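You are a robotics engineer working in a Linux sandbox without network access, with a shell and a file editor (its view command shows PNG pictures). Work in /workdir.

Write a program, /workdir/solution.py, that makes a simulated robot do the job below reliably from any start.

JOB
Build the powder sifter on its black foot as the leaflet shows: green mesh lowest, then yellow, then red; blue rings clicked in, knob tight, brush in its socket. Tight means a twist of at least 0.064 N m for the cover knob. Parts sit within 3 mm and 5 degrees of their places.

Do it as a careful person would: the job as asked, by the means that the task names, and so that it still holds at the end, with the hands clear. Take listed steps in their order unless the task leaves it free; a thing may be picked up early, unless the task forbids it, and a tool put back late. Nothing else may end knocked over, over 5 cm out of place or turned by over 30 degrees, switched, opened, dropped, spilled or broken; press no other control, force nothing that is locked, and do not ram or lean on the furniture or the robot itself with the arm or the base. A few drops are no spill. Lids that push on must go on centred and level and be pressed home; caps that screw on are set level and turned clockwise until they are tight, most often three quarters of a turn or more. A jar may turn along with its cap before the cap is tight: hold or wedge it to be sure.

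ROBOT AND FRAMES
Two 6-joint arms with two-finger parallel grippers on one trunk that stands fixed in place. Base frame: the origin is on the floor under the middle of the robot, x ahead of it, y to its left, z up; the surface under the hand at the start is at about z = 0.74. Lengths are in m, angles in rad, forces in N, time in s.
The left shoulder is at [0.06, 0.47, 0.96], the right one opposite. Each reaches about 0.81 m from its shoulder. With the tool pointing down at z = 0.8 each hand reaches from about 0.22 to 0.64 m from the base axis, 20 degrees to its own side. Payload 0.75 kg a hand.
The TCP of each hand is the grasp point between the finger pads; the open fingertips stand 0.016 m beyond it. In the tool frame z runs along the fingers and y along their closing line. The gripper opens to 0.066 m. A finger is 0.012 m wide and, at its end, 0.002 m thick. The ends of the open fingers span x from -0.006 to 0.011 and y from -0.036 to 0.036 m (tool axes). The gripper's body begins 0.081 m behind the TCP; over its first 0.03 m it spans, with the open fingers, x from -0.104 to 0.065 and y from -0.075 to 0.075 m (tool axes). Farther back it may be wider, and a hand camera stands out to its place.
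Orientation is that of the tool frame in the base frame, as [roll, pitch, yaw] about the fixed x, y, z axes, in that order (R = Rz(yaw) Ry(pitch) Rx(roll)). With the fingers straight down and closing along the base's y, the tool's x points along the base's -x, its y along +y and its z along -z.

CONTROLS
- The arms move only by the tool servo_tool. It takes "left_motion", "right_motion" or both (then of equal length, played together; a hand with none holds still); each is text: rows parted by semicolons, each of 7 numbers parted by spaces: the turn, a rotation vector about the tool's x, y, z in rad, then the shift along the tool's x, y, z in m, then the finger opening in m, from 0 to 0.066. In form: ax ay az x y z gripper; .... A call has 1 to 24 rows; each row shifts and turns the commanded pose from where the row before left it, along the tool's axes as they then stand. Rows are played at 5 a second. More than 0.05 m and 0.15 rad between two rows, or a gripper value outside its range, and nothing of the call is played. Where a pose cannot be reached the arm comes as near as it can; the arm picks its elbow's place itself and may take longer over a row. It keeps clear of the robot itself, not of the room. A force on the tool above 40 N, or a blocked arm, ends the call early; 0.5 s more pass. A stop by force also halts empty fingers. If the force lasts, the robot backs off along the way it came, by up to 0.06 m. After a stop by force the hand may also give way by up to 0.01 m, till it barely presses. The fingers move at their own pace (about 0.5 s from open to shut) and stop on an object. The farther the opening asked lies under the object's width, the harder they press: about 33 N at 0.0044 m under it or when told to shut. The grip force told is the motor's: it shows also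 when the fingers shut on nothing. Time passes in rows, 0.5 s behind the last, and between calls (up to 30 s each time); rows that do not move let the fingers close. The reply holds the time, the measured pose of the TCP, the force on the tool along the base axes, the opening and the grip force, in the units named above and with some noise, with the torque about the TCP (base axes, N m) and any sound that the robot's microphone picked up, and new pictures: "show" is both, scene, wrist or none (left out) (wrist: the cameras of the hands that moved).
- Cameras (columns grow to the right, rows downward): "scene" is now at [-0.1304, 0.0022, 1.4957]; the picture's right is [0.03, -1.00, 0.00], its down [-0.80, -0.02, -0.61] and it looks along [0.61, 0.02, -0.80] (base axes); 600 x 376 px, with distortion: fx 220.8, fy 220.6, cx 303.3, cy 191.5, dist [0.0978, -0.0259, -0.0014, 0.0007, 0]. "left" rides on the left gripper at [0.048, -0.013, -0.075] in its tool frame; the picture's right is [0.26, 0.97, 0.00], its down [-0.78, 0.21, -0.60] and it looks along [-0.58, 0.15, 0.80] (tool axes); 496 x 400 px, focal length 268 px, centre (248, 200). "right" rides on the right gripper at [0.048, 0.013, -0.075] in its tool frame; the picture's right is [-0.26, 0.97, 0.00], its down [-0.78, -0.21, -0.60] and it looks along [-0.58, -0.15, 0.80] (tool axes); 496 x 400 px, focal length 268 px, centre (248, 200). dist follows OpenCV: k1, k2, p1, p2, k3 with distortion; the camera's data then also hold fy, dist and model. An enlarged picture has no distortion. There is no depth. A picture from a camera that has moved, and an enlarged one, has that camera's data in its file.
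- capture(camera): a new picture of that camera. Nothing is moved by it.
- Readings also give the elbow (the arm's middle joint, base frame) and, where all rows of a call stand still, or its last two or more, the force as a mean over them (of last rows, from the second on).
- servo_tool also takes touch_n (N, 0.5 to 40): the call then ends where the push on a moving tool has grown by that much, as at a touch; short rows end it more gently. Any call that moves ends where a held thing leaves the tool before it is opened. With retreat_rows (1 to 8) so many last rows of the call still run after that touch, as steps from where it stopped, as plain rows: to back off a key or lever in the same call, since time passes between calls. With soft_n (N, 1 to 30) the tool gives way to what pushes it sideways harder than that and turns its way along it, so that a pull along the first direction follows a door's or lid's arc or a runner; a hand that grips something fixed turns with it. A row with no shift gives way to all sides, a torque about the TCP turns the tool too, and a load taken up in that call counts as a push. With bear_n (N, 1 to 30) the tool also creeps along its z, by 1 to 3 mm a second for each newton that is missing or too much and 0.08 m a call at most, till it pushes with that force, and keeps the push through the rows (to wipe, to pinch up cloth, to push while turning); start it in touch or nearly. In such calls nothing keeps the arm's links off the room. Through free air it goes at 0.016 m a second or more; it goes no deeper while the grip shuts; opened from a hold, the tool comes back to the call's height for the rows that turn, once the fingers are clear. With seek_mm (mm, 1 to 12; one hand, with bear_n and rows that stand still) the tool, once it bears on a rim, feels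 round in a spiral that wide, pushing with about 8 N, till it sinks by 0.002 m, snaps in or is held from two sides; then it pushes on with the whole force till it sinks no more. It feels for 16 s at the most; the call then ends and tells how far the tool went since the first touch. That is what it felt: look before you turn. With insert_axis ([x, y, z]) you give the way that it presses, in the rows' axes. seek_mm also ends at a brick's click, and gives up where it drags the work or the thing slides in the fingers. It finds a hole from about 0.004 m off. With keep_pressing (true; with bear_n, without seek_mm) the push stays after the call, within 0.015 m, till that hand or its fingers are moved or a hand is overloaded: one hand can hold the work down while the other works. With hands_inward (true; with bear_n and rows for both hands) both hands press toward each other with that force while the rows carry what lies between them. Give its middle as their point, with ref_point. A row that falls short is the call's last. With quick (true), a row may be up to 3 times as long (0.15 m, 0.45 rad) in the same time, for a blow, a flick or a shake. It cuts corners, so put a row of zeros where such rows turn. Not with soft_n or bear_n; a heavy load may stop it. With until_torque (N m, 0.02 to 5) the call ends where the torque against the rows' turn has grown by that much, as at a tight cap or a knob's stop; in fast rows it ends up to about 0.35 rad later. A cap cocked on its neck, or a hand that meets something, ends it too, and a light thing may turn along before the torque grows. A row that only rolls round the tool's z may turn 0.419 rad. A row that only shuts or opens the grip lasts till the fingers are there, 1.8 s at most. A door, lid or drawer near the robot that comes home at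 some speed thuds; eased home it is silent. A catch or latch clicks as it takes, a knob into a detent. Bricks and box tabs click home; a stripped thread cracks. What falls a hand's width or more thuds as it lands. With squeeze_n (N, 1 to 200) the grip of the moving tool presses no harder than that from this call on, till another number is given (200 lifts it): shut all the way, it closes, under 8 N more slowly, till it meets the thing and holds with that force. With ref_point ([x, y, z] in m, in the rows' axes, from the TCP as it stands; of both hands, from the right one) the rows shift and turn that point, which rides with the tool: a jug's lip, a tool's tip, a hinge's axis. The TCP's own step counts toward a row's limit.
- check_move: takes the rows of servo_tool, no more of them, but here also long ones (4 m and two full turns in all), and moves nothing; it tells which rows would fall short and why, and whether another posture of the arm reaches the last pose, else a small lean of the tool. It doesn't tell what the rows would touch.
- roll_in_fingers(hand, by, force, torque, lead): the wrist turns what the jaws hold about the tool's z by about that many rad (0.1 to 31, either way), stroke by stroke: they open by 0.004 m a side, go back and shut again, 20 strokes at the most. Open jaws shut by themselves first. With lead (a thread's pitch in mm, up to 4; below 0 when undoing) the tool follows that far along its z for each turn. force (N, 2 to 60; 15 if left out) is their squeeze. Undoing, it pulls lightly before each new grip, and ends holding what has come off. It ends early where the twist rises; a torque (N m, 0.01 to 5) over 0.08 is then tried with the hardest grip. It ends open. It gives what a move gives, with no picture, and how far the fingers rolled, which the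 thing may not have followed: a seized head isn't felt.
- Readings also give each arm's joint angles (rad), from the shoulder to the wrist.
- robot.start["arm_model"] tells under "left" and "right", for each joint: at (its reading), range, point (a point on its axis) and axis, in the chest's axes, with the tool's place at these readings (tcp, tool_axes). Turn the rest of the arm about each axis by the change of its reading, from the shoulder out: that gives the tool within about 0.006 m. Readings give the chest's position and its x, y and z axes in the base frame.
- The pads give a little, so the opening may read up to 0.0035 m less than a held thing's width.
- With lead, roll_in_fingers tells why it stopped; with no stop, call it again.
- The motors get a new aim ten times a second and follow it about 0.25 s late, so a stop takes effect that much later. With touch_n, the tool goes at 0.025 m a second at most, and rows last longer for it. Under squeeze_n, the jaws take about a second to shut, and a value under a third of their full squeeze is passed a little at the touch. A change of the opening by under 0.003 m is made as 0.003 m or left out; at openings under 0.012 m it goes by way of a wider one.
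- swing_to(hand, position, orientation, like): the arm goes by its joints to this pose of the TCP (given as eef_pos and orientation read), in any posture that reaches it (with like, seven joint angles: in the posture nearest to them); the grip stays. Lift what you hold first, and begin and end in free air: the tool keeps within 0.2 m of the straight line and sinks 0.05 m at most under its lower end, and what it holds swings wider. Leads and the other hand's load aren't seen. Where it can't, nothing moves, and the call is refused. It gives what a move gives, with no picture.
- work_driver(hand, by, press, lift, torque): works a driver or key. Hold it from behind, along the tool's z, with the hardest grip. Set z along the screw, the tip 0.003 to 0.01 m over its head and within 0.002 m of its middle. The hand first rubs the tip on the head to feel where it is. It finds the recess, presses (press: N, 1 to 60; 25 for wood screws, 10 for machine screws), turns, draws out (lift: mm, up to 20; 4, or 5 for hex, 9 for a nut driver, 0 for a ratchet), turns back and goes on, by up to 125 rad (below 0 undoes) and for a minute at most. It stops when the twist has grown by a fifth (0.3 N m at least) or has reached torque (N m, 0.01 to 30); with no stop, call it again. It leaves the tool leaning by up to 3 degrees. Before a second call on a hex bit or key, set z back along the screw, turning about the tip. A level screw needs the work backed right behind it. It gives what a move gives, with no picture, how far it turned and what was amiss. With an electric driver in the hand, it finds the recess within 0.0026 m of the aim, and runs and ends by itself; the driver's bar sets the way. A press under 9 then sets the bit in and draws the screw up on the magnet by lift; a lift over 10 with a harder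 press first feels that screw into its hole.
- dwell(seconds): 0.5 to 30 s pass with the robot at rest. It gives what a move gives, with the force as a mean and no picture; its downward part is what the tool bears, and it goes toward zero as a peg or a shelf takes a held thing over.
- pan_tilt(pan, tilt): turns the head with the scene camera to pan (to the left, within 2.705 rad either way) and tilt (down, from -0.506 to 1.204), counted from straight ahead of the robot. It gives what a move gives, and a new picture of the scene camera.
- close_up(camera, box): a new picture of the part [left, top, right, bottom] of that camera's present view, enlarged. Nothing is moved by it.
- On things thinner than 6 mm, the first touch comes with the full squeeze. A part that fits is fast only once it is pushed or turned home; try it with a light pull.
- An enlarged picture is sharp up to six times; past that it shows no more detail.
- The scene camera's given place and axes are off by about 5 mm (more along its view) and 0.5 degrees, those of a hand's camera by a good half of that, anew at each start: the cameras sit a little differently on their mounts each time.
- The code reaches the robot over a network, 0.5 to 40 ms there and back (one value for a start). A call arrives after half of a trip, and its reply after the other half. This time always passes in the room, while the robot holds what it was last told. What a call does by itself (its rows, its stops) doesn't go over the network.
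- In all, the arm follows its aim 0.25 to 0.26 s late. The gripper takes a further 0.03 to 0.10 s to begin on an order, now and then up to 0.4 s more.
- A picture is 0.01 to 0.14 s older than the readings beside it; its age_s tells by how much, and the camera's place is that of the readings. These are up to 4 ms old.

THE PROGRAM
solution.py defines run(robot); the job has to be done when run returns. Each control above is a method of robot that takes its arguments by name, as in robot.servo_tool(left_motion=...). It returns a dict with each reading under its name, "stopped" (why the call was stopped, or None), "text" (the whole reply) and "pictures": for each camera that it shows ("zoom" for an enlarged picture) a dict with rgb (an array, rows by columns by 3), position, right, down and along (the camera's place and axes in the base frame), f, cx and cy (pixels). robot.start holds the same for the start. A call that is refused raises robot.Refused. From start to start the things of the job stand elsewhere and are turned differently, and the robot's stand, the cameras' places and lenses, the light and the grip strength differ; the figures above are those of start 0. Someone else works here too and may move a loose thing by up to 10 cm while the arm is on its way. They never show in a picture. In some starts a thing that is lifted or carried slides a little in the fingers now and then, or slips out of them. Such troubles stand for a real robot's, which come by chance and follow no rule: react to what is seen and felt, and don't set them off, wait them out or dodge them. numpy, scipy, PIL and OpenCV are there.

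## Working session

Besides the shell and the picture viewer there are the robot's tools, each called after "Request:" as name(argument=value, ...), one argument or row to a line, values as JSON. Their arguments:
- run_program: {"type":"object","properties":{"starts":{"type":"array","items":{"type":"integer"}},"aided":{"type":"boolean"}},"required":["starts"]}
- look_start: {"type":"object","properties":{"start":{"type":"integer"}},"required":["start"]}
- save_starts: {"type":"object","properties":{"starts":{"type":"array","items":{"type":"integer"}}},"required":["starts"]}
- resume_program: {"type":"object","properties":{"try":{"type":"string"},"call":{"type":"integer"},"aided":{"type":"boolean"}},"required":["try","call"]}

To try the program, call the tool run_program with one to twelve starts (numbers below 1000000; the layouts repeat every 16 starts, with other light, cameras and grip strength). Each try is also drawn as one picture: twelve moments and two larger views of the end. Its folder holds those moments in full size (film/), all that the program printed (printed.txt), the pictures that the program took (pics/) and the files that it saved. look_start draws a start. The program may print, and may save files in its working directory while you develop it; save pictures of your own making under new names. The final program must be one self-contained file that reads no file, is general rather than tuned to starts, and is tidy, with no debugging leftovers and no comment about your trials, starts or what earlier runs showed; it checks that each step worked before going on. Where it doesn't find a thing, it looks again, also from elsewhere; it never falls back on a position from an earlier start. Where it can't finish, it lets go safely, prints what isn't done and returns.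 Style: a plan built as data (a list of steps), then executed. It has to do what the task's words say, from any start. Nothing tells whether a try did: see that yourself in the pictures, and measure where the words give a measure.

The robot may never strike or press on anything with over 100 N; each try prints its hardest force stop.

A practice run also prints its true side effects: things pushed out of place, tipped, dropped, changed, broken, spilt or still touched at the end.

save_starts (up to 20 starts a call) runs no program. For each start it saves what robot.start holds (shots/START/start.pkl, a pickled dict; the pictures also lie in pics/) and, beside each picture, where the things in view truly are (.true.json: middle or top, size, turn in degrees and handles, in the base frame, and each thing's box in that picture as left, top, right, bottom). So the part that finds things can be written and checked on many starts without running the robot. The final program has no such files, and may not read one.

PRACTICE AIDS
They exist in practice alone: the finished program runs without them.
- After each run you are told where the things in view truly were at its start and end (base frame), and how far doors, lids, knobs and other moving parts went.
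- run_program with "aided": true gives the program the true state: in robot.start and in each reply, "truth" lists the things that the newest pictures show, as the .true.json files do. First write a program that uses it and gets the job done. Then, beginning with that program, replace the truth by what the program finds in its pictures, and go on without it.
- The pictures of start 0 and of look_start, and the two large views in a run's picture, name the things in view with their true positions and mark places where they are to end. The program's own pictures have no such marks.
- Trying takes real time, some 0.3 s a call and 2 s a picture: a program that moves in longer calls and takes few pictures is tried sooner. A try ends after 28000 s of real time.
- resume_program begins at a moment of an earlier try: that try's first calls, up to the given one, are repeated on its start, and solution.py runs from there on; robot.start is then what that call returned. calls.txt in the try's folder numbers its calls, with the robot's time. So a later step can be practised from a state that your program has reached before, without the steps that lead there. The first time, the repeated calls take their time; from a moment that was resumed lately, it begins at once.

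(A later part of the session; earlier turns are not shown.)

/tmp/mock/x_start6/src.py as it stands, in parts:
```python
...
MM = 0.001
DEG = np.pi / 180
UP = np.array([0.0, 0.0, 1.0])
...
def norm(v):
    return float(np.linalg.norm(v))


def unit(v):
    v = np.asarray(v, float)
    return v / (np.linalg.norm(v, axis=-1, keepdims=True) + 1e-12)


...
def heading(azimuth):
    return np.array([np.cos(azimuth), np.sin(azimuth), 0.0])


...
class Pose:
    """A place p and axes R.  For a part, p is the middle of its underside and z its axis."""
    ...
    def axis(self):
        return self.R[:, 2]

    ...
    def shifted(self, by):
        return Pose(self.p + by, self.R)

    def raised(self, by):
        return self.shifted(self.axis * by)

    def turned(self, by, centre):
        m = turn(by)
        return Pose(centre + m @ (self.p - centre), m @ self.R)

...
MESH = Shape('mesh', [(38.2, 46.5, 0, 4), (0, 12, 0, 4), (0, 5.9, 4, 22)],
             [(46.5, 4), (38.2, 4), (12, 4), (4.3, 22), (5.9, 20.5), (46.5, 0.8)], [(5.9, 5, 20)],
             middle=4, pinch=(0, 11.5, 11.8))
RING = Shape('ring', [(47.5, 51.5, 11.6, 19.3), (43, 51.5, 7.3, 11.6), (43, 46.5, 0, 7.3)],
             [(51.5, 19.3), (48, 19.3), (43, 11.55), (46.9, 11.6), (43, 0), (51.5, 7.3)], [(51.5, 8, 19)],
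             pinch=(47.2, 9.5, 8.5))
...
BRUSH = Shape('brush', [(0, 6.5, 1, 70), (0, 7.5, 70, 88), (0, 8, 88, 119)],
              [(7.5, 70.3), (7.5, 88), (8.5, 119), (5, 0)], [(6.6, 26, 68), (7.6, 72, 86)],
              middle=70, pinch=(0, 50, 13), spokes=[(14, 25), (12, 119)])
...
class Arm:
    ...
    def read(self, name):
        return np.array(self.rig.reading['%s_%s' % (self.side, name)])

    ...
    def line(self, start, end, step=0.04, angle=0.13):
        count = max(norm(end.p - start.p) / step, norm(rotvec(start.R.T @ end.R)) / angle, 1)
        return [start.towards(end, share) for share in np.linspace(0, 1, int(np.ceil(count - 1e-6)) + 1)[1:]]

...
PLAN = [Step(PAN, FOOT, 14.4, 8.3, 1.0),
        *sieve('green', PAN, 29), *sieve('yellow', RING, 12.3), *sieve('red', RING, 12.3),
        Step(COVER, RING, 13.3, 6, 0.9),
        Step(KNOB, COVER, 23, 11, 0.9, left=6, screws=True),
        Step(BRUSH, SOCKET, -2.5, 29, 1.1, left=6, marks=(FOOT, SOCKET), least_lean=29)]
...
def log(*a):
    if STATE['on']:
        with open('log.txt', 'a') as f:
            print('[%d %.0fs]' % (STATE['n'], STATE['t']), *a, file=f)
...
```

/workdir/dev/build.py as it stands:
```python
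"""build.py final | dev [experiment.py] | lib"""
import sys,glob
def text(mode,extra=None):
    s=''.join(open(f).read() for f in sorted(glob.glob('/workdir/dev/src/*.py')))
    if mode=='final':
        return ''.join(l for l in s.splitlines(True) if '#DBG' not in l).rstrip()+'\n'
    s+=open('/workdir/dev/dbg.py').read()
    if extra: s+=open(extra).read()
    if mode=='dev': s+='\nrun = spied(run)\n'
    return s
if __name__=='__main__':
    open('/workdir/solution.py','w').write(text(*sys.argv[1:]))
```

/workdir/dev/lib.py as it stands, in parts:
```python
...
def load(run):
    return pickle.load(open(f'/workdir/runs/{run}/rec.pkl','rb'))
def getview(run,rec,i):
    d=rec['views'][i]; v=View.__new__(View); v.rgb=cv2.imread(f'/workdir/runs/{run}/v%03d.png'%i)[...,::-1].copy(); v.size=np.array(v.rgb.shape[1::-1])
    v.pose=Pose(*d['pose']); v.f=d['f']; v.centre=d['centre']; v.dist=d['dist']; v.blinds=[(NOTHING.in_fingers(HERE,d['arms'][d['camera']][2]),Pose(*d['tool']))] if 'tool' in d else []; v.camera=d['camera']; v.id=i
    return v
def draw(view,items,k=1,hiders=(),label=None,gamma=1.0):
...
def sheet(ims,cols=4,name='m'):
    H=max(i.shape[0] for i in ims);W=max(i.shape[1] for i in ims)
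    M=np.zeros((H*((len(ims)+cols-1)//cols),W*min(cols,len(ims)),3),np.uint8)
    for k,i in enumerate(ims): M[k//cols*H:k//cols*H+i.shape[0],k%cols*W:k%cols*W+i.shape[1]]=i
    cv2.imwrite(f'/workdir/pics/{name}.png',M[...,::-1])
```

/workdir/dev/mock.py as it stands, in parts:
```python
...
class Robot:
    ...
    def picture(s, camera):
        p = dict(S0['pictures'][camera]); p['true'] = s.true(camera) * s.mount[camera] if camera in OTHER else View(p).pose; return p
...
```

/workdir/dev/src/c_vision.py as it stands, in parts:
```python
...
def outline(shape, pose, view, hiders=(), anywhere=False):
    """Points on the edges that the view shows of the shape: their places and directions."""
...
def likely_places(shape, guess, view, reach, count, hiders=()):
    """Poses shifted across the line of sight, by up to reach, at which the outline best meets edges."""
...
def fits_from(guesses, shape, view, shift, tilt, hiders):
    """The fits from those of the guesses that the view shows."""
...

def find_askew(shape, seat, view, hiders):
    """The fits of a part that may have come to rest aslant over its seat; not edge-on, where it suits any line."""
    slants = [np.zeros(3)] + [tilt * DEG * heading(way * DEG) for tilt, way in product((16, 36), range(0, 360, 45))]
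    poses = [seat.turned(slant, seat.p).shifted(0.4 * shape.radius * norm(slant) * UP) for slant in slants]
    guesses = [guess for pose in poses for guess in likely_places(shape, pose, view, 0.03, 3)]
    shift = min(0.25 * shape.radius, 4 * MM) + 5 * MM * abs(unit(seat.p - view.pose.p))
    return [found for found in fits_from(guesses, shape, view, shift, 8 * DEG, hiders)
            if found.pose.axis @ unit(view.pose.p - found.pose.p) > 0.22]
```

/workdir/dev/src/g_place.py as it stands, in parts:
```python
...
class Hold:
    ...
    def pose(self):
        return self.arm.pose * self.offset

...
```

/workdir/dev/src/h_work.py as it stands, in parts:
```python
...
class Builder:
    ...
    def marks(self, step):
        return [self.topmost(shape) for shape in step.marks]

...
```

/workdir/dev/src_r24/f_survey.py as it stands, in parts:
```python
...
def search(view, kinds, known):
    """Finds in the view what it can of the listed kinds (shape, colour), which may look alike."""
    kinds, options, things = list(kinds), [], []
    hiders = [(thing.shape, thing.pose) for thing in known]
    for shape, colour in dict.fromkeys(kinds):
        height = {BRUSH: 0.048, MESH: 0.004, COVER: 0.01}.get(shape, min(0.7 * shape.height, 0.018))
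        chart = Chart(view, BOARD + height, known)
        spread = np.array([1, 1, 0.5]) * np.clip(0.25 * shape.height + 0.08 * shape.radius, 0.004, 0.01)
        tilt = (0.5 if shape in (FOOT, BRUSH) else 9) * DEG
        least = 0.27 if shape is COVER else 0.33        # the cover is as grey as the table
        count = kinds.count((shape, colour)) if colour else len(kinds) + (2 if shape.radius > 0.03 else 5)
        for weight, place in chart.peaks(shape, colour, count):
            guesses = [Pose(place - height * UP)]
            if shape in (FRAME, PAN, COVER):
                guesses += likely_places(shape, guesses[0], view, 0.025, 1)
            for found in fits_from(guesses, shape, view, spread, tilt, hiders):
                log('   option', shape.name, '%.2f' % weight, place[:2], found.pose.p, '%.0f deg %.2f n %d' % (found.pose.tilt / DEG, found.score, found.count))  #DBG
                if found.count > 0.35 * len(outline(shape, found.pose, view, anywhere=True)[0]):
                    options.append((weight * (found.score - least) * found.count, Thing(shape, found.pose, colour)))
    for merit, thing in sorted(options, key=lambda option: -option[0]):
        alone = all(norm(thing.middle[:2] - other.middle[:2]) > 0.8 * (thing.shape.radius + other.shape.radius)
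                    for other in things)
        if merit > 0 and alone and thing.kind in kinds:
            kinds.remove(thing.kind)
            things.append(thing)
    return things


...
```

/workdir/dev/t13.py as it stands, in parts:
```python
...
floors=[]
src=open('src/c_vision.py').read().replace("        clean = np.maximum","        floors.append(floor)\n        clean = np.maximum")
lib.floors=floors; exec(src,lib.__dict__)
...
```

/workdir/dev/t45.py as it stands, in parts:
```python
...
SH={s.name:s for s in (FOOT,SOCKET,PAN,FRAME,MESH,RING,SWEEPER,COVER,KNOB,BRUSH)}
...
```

```bash
cd /workdir/dev; python - <<'E'
p='src/c_vision.py'; s=open(p).read()
s=s.replace("if found.pose.axis @ unit(view.pose.p - found.pose.p) > 0.22]","if found.pose.axis @ unit(view.pose.p - found.pose.raised(shape.middle).p) > 0.07]")
open(p,'w').write(s)
E
cat > t48.py <<'E'
from t45 import *
ims=[]
for r,s,calls in ((27,701,(315,322)),(27,702,(650,657)),(27,711,(587,593)),(26,700,(232,239))):
    run='%03d_start%d'%(r,s); rec=load(run)
    for c in calls:
        i=[k for k,v in enumerate(rec['views']) if v['call']<=c][-1]
        v=getview(run,rec,i)
        f0=[f for f in rec['fits'] if f['view']==i-1][0]; shape=SH[f0['shape']]
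        hiders=[(SH[n],Pose(*p)) for n,p in f0['hiders']]
        step=[st for st in PLAN if st.shape is shape and any(h[0] is st.base for h in hiders)][-1]
        seat=[p for sh,p in hiders if sh is step.base][-1].raised(step.seat)
        f=max(find_askew(shape,seat,v,hiders),key=lambda f:f.merit)
        print(s,i,shape.name,(f.pose.p-seat.p)*1e3,f.pose.axis[:2]/DEG,'%.2f'%f.score,f.count,'facing %.2f'%(f.pose.axis@unit(v.pose.p-f.pose.raised(shape.middle).p)))
        ims.append(draw(v,[(shape,f.pose)],hiders=hiders,label='%d v%d %.2f'%(s,i,f.score),gamma=0.7))
sheet(ims,4)
E
python t48.py
cat > t46.py <<'E'
from t45 import *
import re,sys
for run in sys.argv[1:]:
    rec=load(run); L=open(f'/workdir/runs/{run}/log.txt').read().split('\n')
    steps=[int(l.split()[0][1:]) for l in L if ' STEP ' in l]+[9999]
    for k,step in enumerate(PLAN):
        if step.shape is BRUSH or k>=len(steps)-1: continue
        mark=step.marks[0]
        fs=[f for f in rec['fits'] if f['shape']==mark.name and f['view']>=0 and steps[k]<rec['views'][f['view']]['call']<steps[k+1] and abs(np.max(f['tilt'])-4*DEG)<1e-6]
        if not fs: continue
        i=fs[0]['view']; f0=max([f for f in fs if f['view']==i],key=lambda f:f['score'])
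        v=getview(run,rec,i); mp=Pose(*f0['pose'])
        seat=mp.raised(step.seat if mark is step.base else (4-4.7)*MM)
        hiders=[(mark,mp)]+([(MESH,mp.raised(-4.7*MM))] if mark is RING else [])
        out=[f for f in find_askew(step.shape,seat,v,hiders) if f.pose.p[2]>seat.p[2]-5*MM]
        f=max(out,key=lambda f:f.score)
        print(run,i,'%-8s'%step.shape.name,'%.2f'%f.score,f.count,'bare %.2f'%f0['score'],np.round((f.pose.p-seat.p)*1e3),np.round(f.pose.axis[:2]/DEG),'facing %.2f'%(f.pose.axis@unit(v.pose.p-f.pose.raised(step.shape.middle).p)),flush=True)
E
(python t46.py 024_start496 024_start499 024_start503 > /tmp/a.txt &  python t46.py 024_start506 024_start508 024_start511 > /tmp/b.txt; wait); cat /tmp/a.txt /tmp/b.txt | sort -k3,3 -k4,4r | awk '{if (c[$3]++<4) print}'
```

```text
701 134 mesh [-4.0924  2.9974 11.335 ] [ 0.1325 -0.0892] 0.36 382 facing 0.56
701 138 mesh [ 2.6508  0.9728 16.8913] [ 6.2096 -9.5524] 0.33 378 facing 0.57
702 267 mesh [ 5.3169 -4.0647 18.2182] [-4.8558  8.071 ] 0.43 361 facing 0.65
702 271 mesh [-10.4864  -7.762  -14.0299] [2.487  1.8556] 0.33 314 facing 0.62
711 220 sweeper [  1.4128 -16.0408  14.7133] [ 15.5132 -14.7093] 0.55 94 facing 0.16
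711 224 sweeper [  3.0042 -14.1018  13.0735] [ 15.919  -20.3995] 0.62 125 facing 0.48
700 100 sweeper [-10.7849   8.5877  -2.8011] [-2.3059  1.5419] 0.30 112 facing 0.65
700 104 sweeper [3.5708 2.5513 9.9069] [32.3498 -5.1693] 0.45 97 facing 0.12
024_start511 242 cover    0.47 248 bare 0.72 [-1. -3. -2.] [ 0. -0.] facing 0.56
024_start506 229 cover    0.46 246 bare 0.68 [-1. -3. -2.] [1. 0.] facing 0.58
024_start499 226 cover    0.45 252 bare 0.71 [-1. -3. -2.] [ 0. -0.] facing 0.57
024_start503 254 cover    0.45 226 bare 0.64 [ 0.  0. -3.] [0. 2.] facing 0.56
024_start508 34 frame    0.30 396 bare 0.64 [-10.  -9.  17.] [24. -2.] facing 0.13
024_start503 112 frame    0.25 515 bare 0.62 [-25.   9.   2.] [12. -2.] facing 0.39
024_start496 33 frame    0.24 463 bare 0.57 [-26. -36.   3.] [-4. -8.] facing 0.42
024_start499 115 frame    0.24 543 bare 0.71 [ 0. -5.  3.] [-0.  1.] facing 0.52
024_start503 266 knob     0.25 81 bare 0.51 [-14. -15.  20.] [-23. -27.] facing 0.14
024_start508 237 knob     0.25 72 bare 0.58 [-15.  -1.  -0.] [23. 22.] facing 0.72
024_start506 240 knob     0.24 89 bare 0.63 [-24.   3.  -4.] [-27. -26.] facing 0.08
024_start496 255 knob     0.23 88 bare 0.50 [ 7. -4. 17.] [-11. -13.] facing 0.20
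024_start506 103 mesh     0.35 337 bare 0.66 [-3.  5. 12.] [0. 0.] facing 0.56
024_start508 106 mesh     0.34 331 bare 0.62 [-4. 11. 16.] [ 1. -1.] facing 0.53
024_start506 180 mesh     0.33 341 bare 0.68 [-3.  5. 12.] [-0. -0.] facing 0.56
024_start508 166 mesh     0.33 339 bare 0.63 [-3.  9. 15.] [ 1. -1.] facing 0.55
024_start496 21 pan      0.25 345 bare 0.50 [  2. -31.  22.] [ 4. -5.] facing 0.32
024_start499 21 pan      0.25 350 bare 0.58 [-29.   1.  -5.] [-2. 25.] facing 0.10
024_start511 21 pan      0.23 346 bare 0.45 [  7. -18.  22.] [  4. -16.] facing 0.19
024_start506 21 pan      0.21 349 bare 0.54 [ 20. -11.  -1.] [ 8. 24.] facing 0.09
024_start506 198 ring     0.30 396 bare 0.69 [ 7. 12.  0.] [ -6. -31.] facing 0.15
024_start499 195 ring     0.29 366 bare 0.62 [ 5.  5. -2.] [ 10. -20.] facing 0.21
024_start506 124 ring     0.27 458 bare 0.64 [ 4.  2. -4.] [10. -4.] facing 0.44
024_start496 187 ring     0.26 511 bare 0.45 [ 3.  4. -1.] [  4. -11.] facing 0.39
024_start506 212 sweeper  0.47 48 bare 0.75 [ 1.  2. -4.] [ -1. -22.] facing 0.26
024_start496 209 sweeper  0.40 52 bare 0.65 [-24.   0.  -5.] [-26. -24.] facing 0.09
024_start511 225 sweeper  0.40 56 bare 0.70 [-7.  5.  8.] [-18.  27.] facing 0.12
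024_start499 209 sweeper  0.39 65 bare 0.71 [-23.   1.  -3.] [-35.  -3.] facing 0.60
```

View /workdir/pics/m.png

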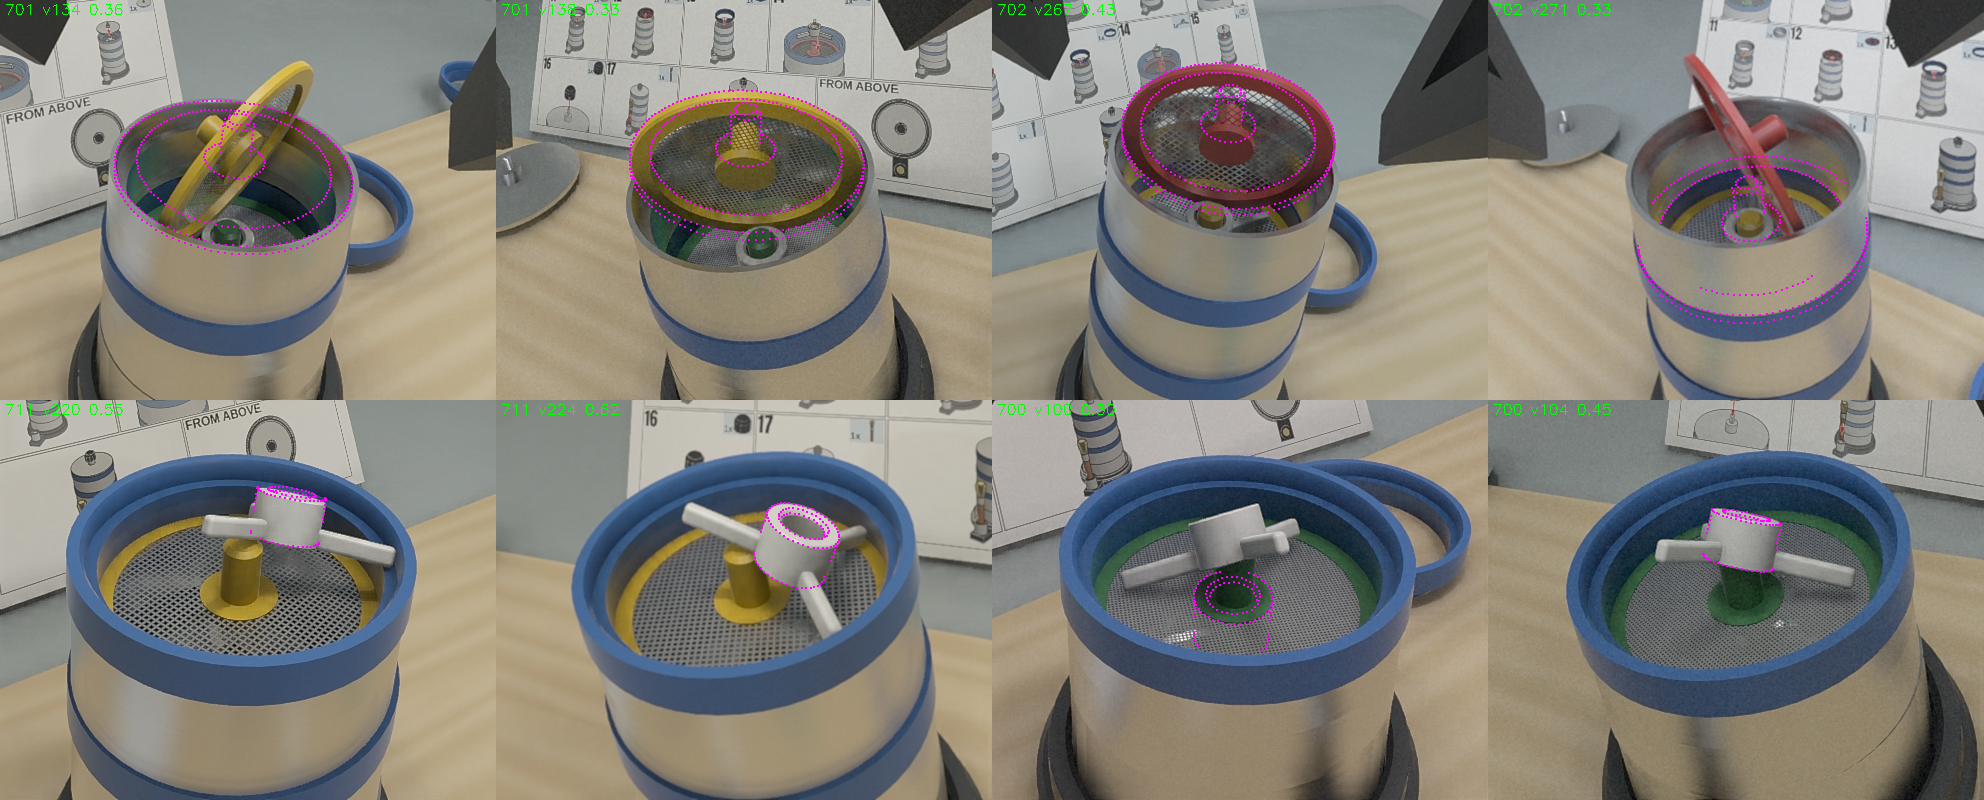

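```bash
cd /workdir/dev; python - <<'E'
p='src/c_vision.py'; s=open(p).read()
old=s[s.index("def find_askew("):]
new='''def share_shown(shape, found, view):
    """How much of a fitted shape's outline is neither hidden nor out of the picture."""
    return found.count / len(outline(shape, found.pose, view, anywhere=True)[0])


def find_askew(shape, seat, view, hiders):
    """The fits of a part that may have come to rest aslant over its seat; not edge-on, where it suits any line."""
    slants = [np.zeros(3)] + [tilt * DEG * heading(way * DEG) for tilt, way in product((16, 36), range(0, 360, 45))]
    poses = [seat.turned(slant, seat.p).shifted(0.4 * shape.radius * norm(slant) * UP) for slant in slants]
    guesses = [guess for pose in poses for guess in likely_places(shape, pose, view, 0.03, 3)]
    shift = min(0.25 * shape.radius, 4 * MM) + 5 * MM * abs(unit(seat.p - view.pose.p))
    return [found for found in fits_from(guesses, shape, view, shift, 8 * DEG, hiders)
            if found.pose.axis @ unit(view.pose.p - found.pose.raised(shape.middle).p) > 0.07
            and share_shown(shape, found, view) > 0.6]
'''
open(p,'w').write(s.replace(old,new))
p='src/f_survey.py'; s=open(p).read()
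s=s.replace("if found.count > 0.35 * len(outline(shape, found.pose, view, anywhere=True)[0]):","if share_shown(shape, found, view) > 0.35:")
open(p,'w').write(s)
E
sed -i 's/for r,s,calls in .*/for r,s,calls in ((27,711,(587,593)),(26,700,(232,239)),(26,701,(300,307)),(26,702,(636,643)),(26,706,(470,477)),(26,705,(93,103)),(26,702,(252,258)),(27,708,(351,358)),(27,710,(130,137)),(27,706,(642,650)),(27,709,(167,176))):/; s/f.count,.facing/f.count,"%.2f"%share_shown(shape,f,v),'"'"'facing/' t48.py; python t48.py > /tmp/e.txt &
sed -i 's/if step.shape is BRUSH or/if step.shape is not SWEEPER or/' t46.py; python t46.py 024_start496 024_start499 024_start503 024_start506 024_start508 024_start511 | sort -k4,4r | head -4; wait; cat /tmp/e.txt
```

```text
024_start506 212 sweeper  0.47 48 bare 0.75 [ 1.  2. -4.] [ -1. -22.] facing 0.26
024_start496 209 sweeper  0.40 52 bare 0.65 [-24.   0.  -5.] [-26. -24.] facing 0.09
024_start511 225 sweeper  0.40 56 bare 0.70 [-7.  5.  8.] [-18.  27.] facing 0.12
024_start499 209 sweeper  0.39 65 bare 0.71 [-23.   1.  -3.] [-35.  -3.] facing 0.60
711 220 sweeper [  1.4128 -16.0408  14.7133] [ 15.5132 -14.7093] 0.55 94 0.97 facing 0.16
711 224 sweeper [  3.0042 -14.1018  13.0735] [ 15.919  -20.3995] 0.62 125 0.99 facing 0.48
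700 100 sweeper [-10.7849   8.5877  -2.8011] [-2.3059  1.5419] 0.30 112 0.86 facing 0.65
700 104 sweeper [3.5708 2.5513 9.9069] [32.3498 -5.1693] 0.45 97 1.00 facing 0.12
701 126 mesh [-6.3968 -3.6371  5.8765] [22.1754  7.2902] 0.75 329 0.90 facing 0.33
701 130 mesh [-6.5449 -2.1368  5.9009] [22.1703  7.5427] 0.66 362 0.98 facing 0.25
702 264 mesh [-3.9082 -0.9653  4.8623] [17.3111  0.8493] 0.68 327 0.92 facing 0.37
702 268 mesh [-3.8495  0.9085  4.7327] [17.2654  0.5094] 0.53 343 0.94 facing 0.37
706 198 mesh [ 7.8286 -5.2564  7.5211] [14.8482 -7.8991] 0.43 298 0.84 facing 0.30
706 202 mesh [ 7.326  -3.2064  5.6352] [-19.4121  11.3319] 0.58 300 0.80 facing 0.67
705 41 frame [ 7.1019 10.4207  7.8515] [-20.0802 -23.7705] 0.51 515 0.96 facing 0.48
705 48 frame [7.9145 9.8594 7.8777] [-22.9509 -22.843 ] 0.58 598 0.94 facing 0.91
702 109 sweeper [30.0025 -5.2562  6.4268] [-22.9444   5.8747] 0.68 108 0.96 facing 0.82
702 113 sweeper [30.9745 -9.114   5.9446] [-24.1651   6.8164] 0.58 114 1.00 facing 0.75
708 135 mesh [2.8175 3.8256 5.0824] [ -5.8177 -16.4007] 0.75 306 0.85 facing 0.48
708 139 mesh [2.3828 4.969  5.7659] [ -6.7737 -16.0495] 0.72 272 0.74 facing 0.75
710 58 mesh [-4.1413 -2.5701  4.4294] [15.9792  5.0872] 0.56 311 0.87 facing 0.42
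710 62 mesh [-4.7666 -1.1022  4.7851] [16.4607  4.7488] 0.53 349 0.96 facing 0.36
706 259 cover [ 2.1225 -0.8132 -4.2662] [ 1.2566 -0.1812] 0.65 187 0.76 facing 0.57
706 264 cover [ 1.4033  1.036  -4.3382] [1.3331 0.9225] 0.43 177 0.72 facing 0.54
709 73 ring [-0.5098  3.9274  2.9341] [ 1.4172 -4.7682] 0.59 543 1.00 facing 0.47
709 78 ring [-0.5699  4.2433  3.4554] [ 1.072  -5.3304] 0.73 533 0.97 facing 0.56
```

```bash
cd /workdir/dev; python build.py final; python unused.py; awk 'length>120' ../solution.py; grep -n -e 'record_' -e DBG -e ' log(' ../solution.py; wc ../solution.py; diff <(cat final_r25.py) ../solution.py | head -200
```

```text
unused def run
undefined set()
  2081  12692 103767 ../solution.py
9a10
> from contextlib import suppress
454a456
>         self.merit = score * np.sqrt(count)
498c500,516
<     return max(fits, key=lambda found: found.score * np.sqrt(found.count))
---
>     return max(fits, key=lambda found: found.merit)
> 
> 
> def share_shown(shape, found, view):
>     """How much of a fitted shape's outline is neither hidden nor out of the picture."""
>     return found.count / len(outline(shape, found.pose, view, anywhere=True)[0])
> 
> 
> def find_askew(shape, seat, view, hiders):
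>     """The fits of a part that may have come to rest aslant over its seat; not edge-on, where it suits any line."""
>     slants = [np.zeros(3)] + [tilt * DEG * heading(way * DEG) for tilt, way in product((16, 36), range(0, 360, 45))]
>     poses = [seat.turned(slant, seat.p).shifted(0.4 * shape.radius * norm(slant) * UP) for slant in slants]
>     guesses = [guess for pose in poses for guess in likely_places(shape, pose, view, 0.03, 3)]
>     shift = min(0.25 * shape.radius, 4 * MM) + 5 * MM * abs(unit(seat.p - view.pose.p))
>     return [found for found in fits_from(guesses, shape, view, shift, 8 * DEG, hiders)
>             if found.pose.axis @ unit(view.pose.p - found.pose.raised(shape.middle).p) > 0.07
>             and share_shown(shape, found, view) > 0.6]
1131c1149
<                 if found.count > 0.35 * len(outline(shape, found.pose, view, anywhere=True)[0]):
---
>                 if share_shown(shape, found, view) > 0.35:
1191,1192c1209,1210
< def as_hiders(things):
<     return [(thing.shape, thing.pose) for thing in things]
---
> def as_hiders(things, but=None):
>     return [(thing.shape, thing.pose) for thing in things if thing is not but]
1219,1220c1237,1238
<         hiders = as_hiders(thing for thing in stack if thing is not mark)
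<         found = find(mark.shape, mark.pose, view, reach, 0.1 * DEG if mark.shape.small else tilt, hiders)
---
>         tilt = 0.1 * DEG if mark.shape.small else tilt
>         found = find(mark.shape, mark.pose, view, reach, tilt, as_hiders(stack, mark))
1292,1293c1310
<             hiders = as_hiders(thing for thing in self.stack if thing is not base)
<             found = fit(base.shape, base.pose, view, np.array([1, 1, 0.2]) * MM, 0.1 * DEG, hiders)
---
>             found = fit(base.shape, base.pose, view, np.array([1, 1, 0.2]) * MM, 0.1 * DEG, as_hiders(self.stack, base))
1874,1881c1891,1922
<         """Where the watcher sees the step's part on the stack; None if it doesn't."""
<         placed = Thing(step.shape, self.seat(step), step.colour)
<         for reach, tilt in ((0.008, 3 * DEG), (0.03, 10 * DEG)):
<             view = watcher.look(reach + 2 * MM, placed)
<             found = find(step.shape, placed.pose, view, reach, tilt, as_hiders(self.built))
<             if found.score > 0.4 and found.pose.p[2] > placed.pose.p[2] - 5 * MM:
<                 return found.pose
<         return None
---
>         """Where the watcher sees the step's part on the stack, seated or askew; None if it doesn't."""
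>         placed, base, hiders = Thing(step.shape, self.seat(step)), self.topmost(step.base), as_hiders(self.built)
>         view = watcher.look(0.01, placed)
>         found = find(step.shape, placed.pose, view, 0.008, 3 * DEG, hiders)
>         least = 0.4
>         if step.covers:         # a bare base looks much like the part, but still more like itself
>             least = max(least, fit(base.shape, base.pose, view, MM, 0.3 * DEG, as_hiders(self.built, base)).score)
>         if found.score > least and step.sits(found.pose, placed.pose):
>             return found.pose
>         fits = [found for found in find_askew(step.shape, placed.pose, watcher.look(0.032, placed), hiders)
>                 if found.score > least and found.pose.p[2] > placed.pose.p[2] - 5 * MM]
>         return max(fits, key=lambda found: found.merit).pose if fits else None
> 
>     def overlook(self, arm, stack):
>         """Posts a hand where its camera sees all of the stack, and ties it to the foot."""
>         self.park(self.other(arm))
>         eye = self.post(arm, stack[0].pose.p + 0.07 * UP, self.other(arm).pose.out(hand_points(WIDE)))
>         eye.settle_on(stack[:1], stack)
>         return eye
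> 
>     def review(self, arm, step):
>         """Posts a hand to inspect the step's part.  If that may hide or mimic its base, the foot is seen first."""
>         self.park(self.other(arm))
>         others = self.other(arm).pose.out(hand_points(WIDE))
>         if not step.covers:
>             return self.watch(arm, step, others)
>         stack, base = self.built + [Thing(step.shape, self.seat(step))], self.topmost(step.base)
>         self.overlook(arm, stack)
>         eye = self.post(arm, stack[-1].middle, others)
>         with suppress(Setback):
>             eye.tie(eye.look(0.01, base), base, 0.01, DEG, stack)
>         return eye
1889,1890c1930
<                 self.park(self.other(arm))
<                 seen = self.inspect(step, self.watch(arm, step, self.other(arm).pose.out(hand_points(WIDE)))) or seen
---
>                 seen = self.inspect(step, self.review(arm, step)) or seen
1900c1940
<         foot, top = self.built[0], Thing(KNOB, place)
---
>         top = Thing(KNOB, place)
1903,1905c1943
<             self.park(self.other(arm))
<             eye = self.post(arm, foot.pose.p + 0.07 * UP, self.other(arm).pose.out(hand_points(WIDE)))
<             eye.settle_on([foot], self.built)
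---
>             eye = self.overlook(arm, self.built)
2003a2042
>         self.covers = shape.radius > MESH.radius        # whether it hides the rims of its base
```

```bash
cd /workdir/dev; cat mockall.sh; timeout 550 ./mockall.sh 3 0.03 2>&1 | tail -30
```

```text
#!/bin/bash
# mockall.sh SEED RATE
(for s in 0 1 2 3 4 5 6 7; do python mock.py $s $1 $2; done) > /tmp/m1.txt 2>&1 & (for s in 8 9 10 11 12 13 14 15; do python mock.py $s $1 $2; done) > /tmp/m2.txt 2>&1; wait; cat /tmp/m1.txt /tmp/m2.txt | grep -v 'is built'
for s in $(seq 0 15); do echo $s $(grep -e ' plan ' /tmp/mock/x_start$s/log.txt | awk '{printf "%s%s%s ", toupper(substr($4,1,1)), $6, ($NF=="True"?"":"*")}'); done
start 2 seed 3 sim 1205 s real 10 s stack 16 setbacks 4 bad rows 0
start 3 seed 3 sim 1268 s real 9 s stack 16 setbacks 6 bad rows 0
start 4 seed 3 sim 1226 s real 10 s stack 16 setbacks 6 bad rows 0
start 5 seed 3 sim 1311 s real 15 s stack 16 setbacks 5 bad rows 0
start 6 seed 3 sim 1286 s real 12 s stack 16 setbacks 7 bad rows 0
start 7 seed 3 sim 1202 s real 9 s stack 16 setbacks 4 bad rows 0
start 8 seed 3 sim 1254 s real 8 s stack 16 setbacks 6 bad rows 0
start 9 seed 3 sim 1222 s real 10 s stack 16 setbacks 6 bad rows 0
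start 10 seed 3 sim 1206 s real 10 s stack 16 setbacks 5 bad rows 0
start 11 seed 3 sim 1430 s real 14 s stack 16 setbacks 8 bad rows 0
start 12 seed 3 sim 1309 s real 12 s stack 16 setbacks 7 bad rows 0
start 13 seed 3 sim 1162 s real 10 s stack 16 setbacks 2 bad rows 0
start 14 seed 3 sim 1217 s real 10 s stack 16 setbacks 4 bad rows 0
start 15 seed 3 sim 1164 s real 10 s stack 16 setbacks 2 bad rows 0
0 R36 R0 R0 R12 R0 R12 R36 R12 R0 R12 L46 R12 R12 L22* L22* R12 L22* R12 R22 L41
1 L36 L36 R36 R30 L36 L36 R36 R36 L36 L41 R36 R36 R36 L41 R41 L36
2 L36 L36 L36 R30 L36 L36 R36 R36 R36 R41 L36 R36 R36 L36 L41 R41 R41 L36
3 L36 L36 R36 R30 R36 L36 R36 R36 L36 L41 R36 R36 L41 L41 R41 L36 L41
4 L36 L36 R36 R30 L36 L36 R36 R36 L36 L41 R36 R41 R36 R36 L41 R41 L36
5 R46 R12 R22 R22 R12 R22 R22 R46 R12 R22 R12 L22* R22 R30 L22* R22 R22 R22 R30 L22* R22 L22* R22 R30 L41
6 L22 R22 R22 R22 R22 L30 R30 R22 L30 L30 R30 R36 R30 L30 L36 R36 R30 L36 L41 R41
7 L36 L36 R36 R30 R36 L36 L36 R36 R36 L36 L36 R36 R36 L36 L41 R41 L36
8 L46 R46 L46 R46 L46 L46 R46 R46 R46 R46 L46 R46 R46 L46 L46 L46 R46 R46 L36
9 L46 R22 R22 R22 R22 L46 R30 R22 L46 L46 R30 R36 R41 R30 L46 L46 R36 R41 R46 R41 L41
10 L22 L22 L30 R41 L30 L30 R46 R46 L30 L36 L30 R46 R46 R46 R46 L41 R46 L36
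11 R12 R12 R22 R22 R12 R22 R30 R22 R41 R22 R12 R22 L22* L22* R22 R22 R22 L22* R22 R41 R30 L41
12 L46 R22 R22 R22 R22 L46 R30 R22 R36 L46 R30 R30 L46 L46 R36 R36 R30 R41 L41 L36
13 L36 L36 R36 L36 R30 R36 L36 R36 R36 L36 L41 R36 R36 L41 L41 R41 L36 L41
14 L22 L22 L30 R41 L30 L30 R46 R46 L30 L36 L30 R46 R46 R46 L46 R46 L36
15 R30 L36 L36 R36 R30 R36 L36 L36 R36 R36 R36 L36 R36 R36 L41 L46 R41 L36
```

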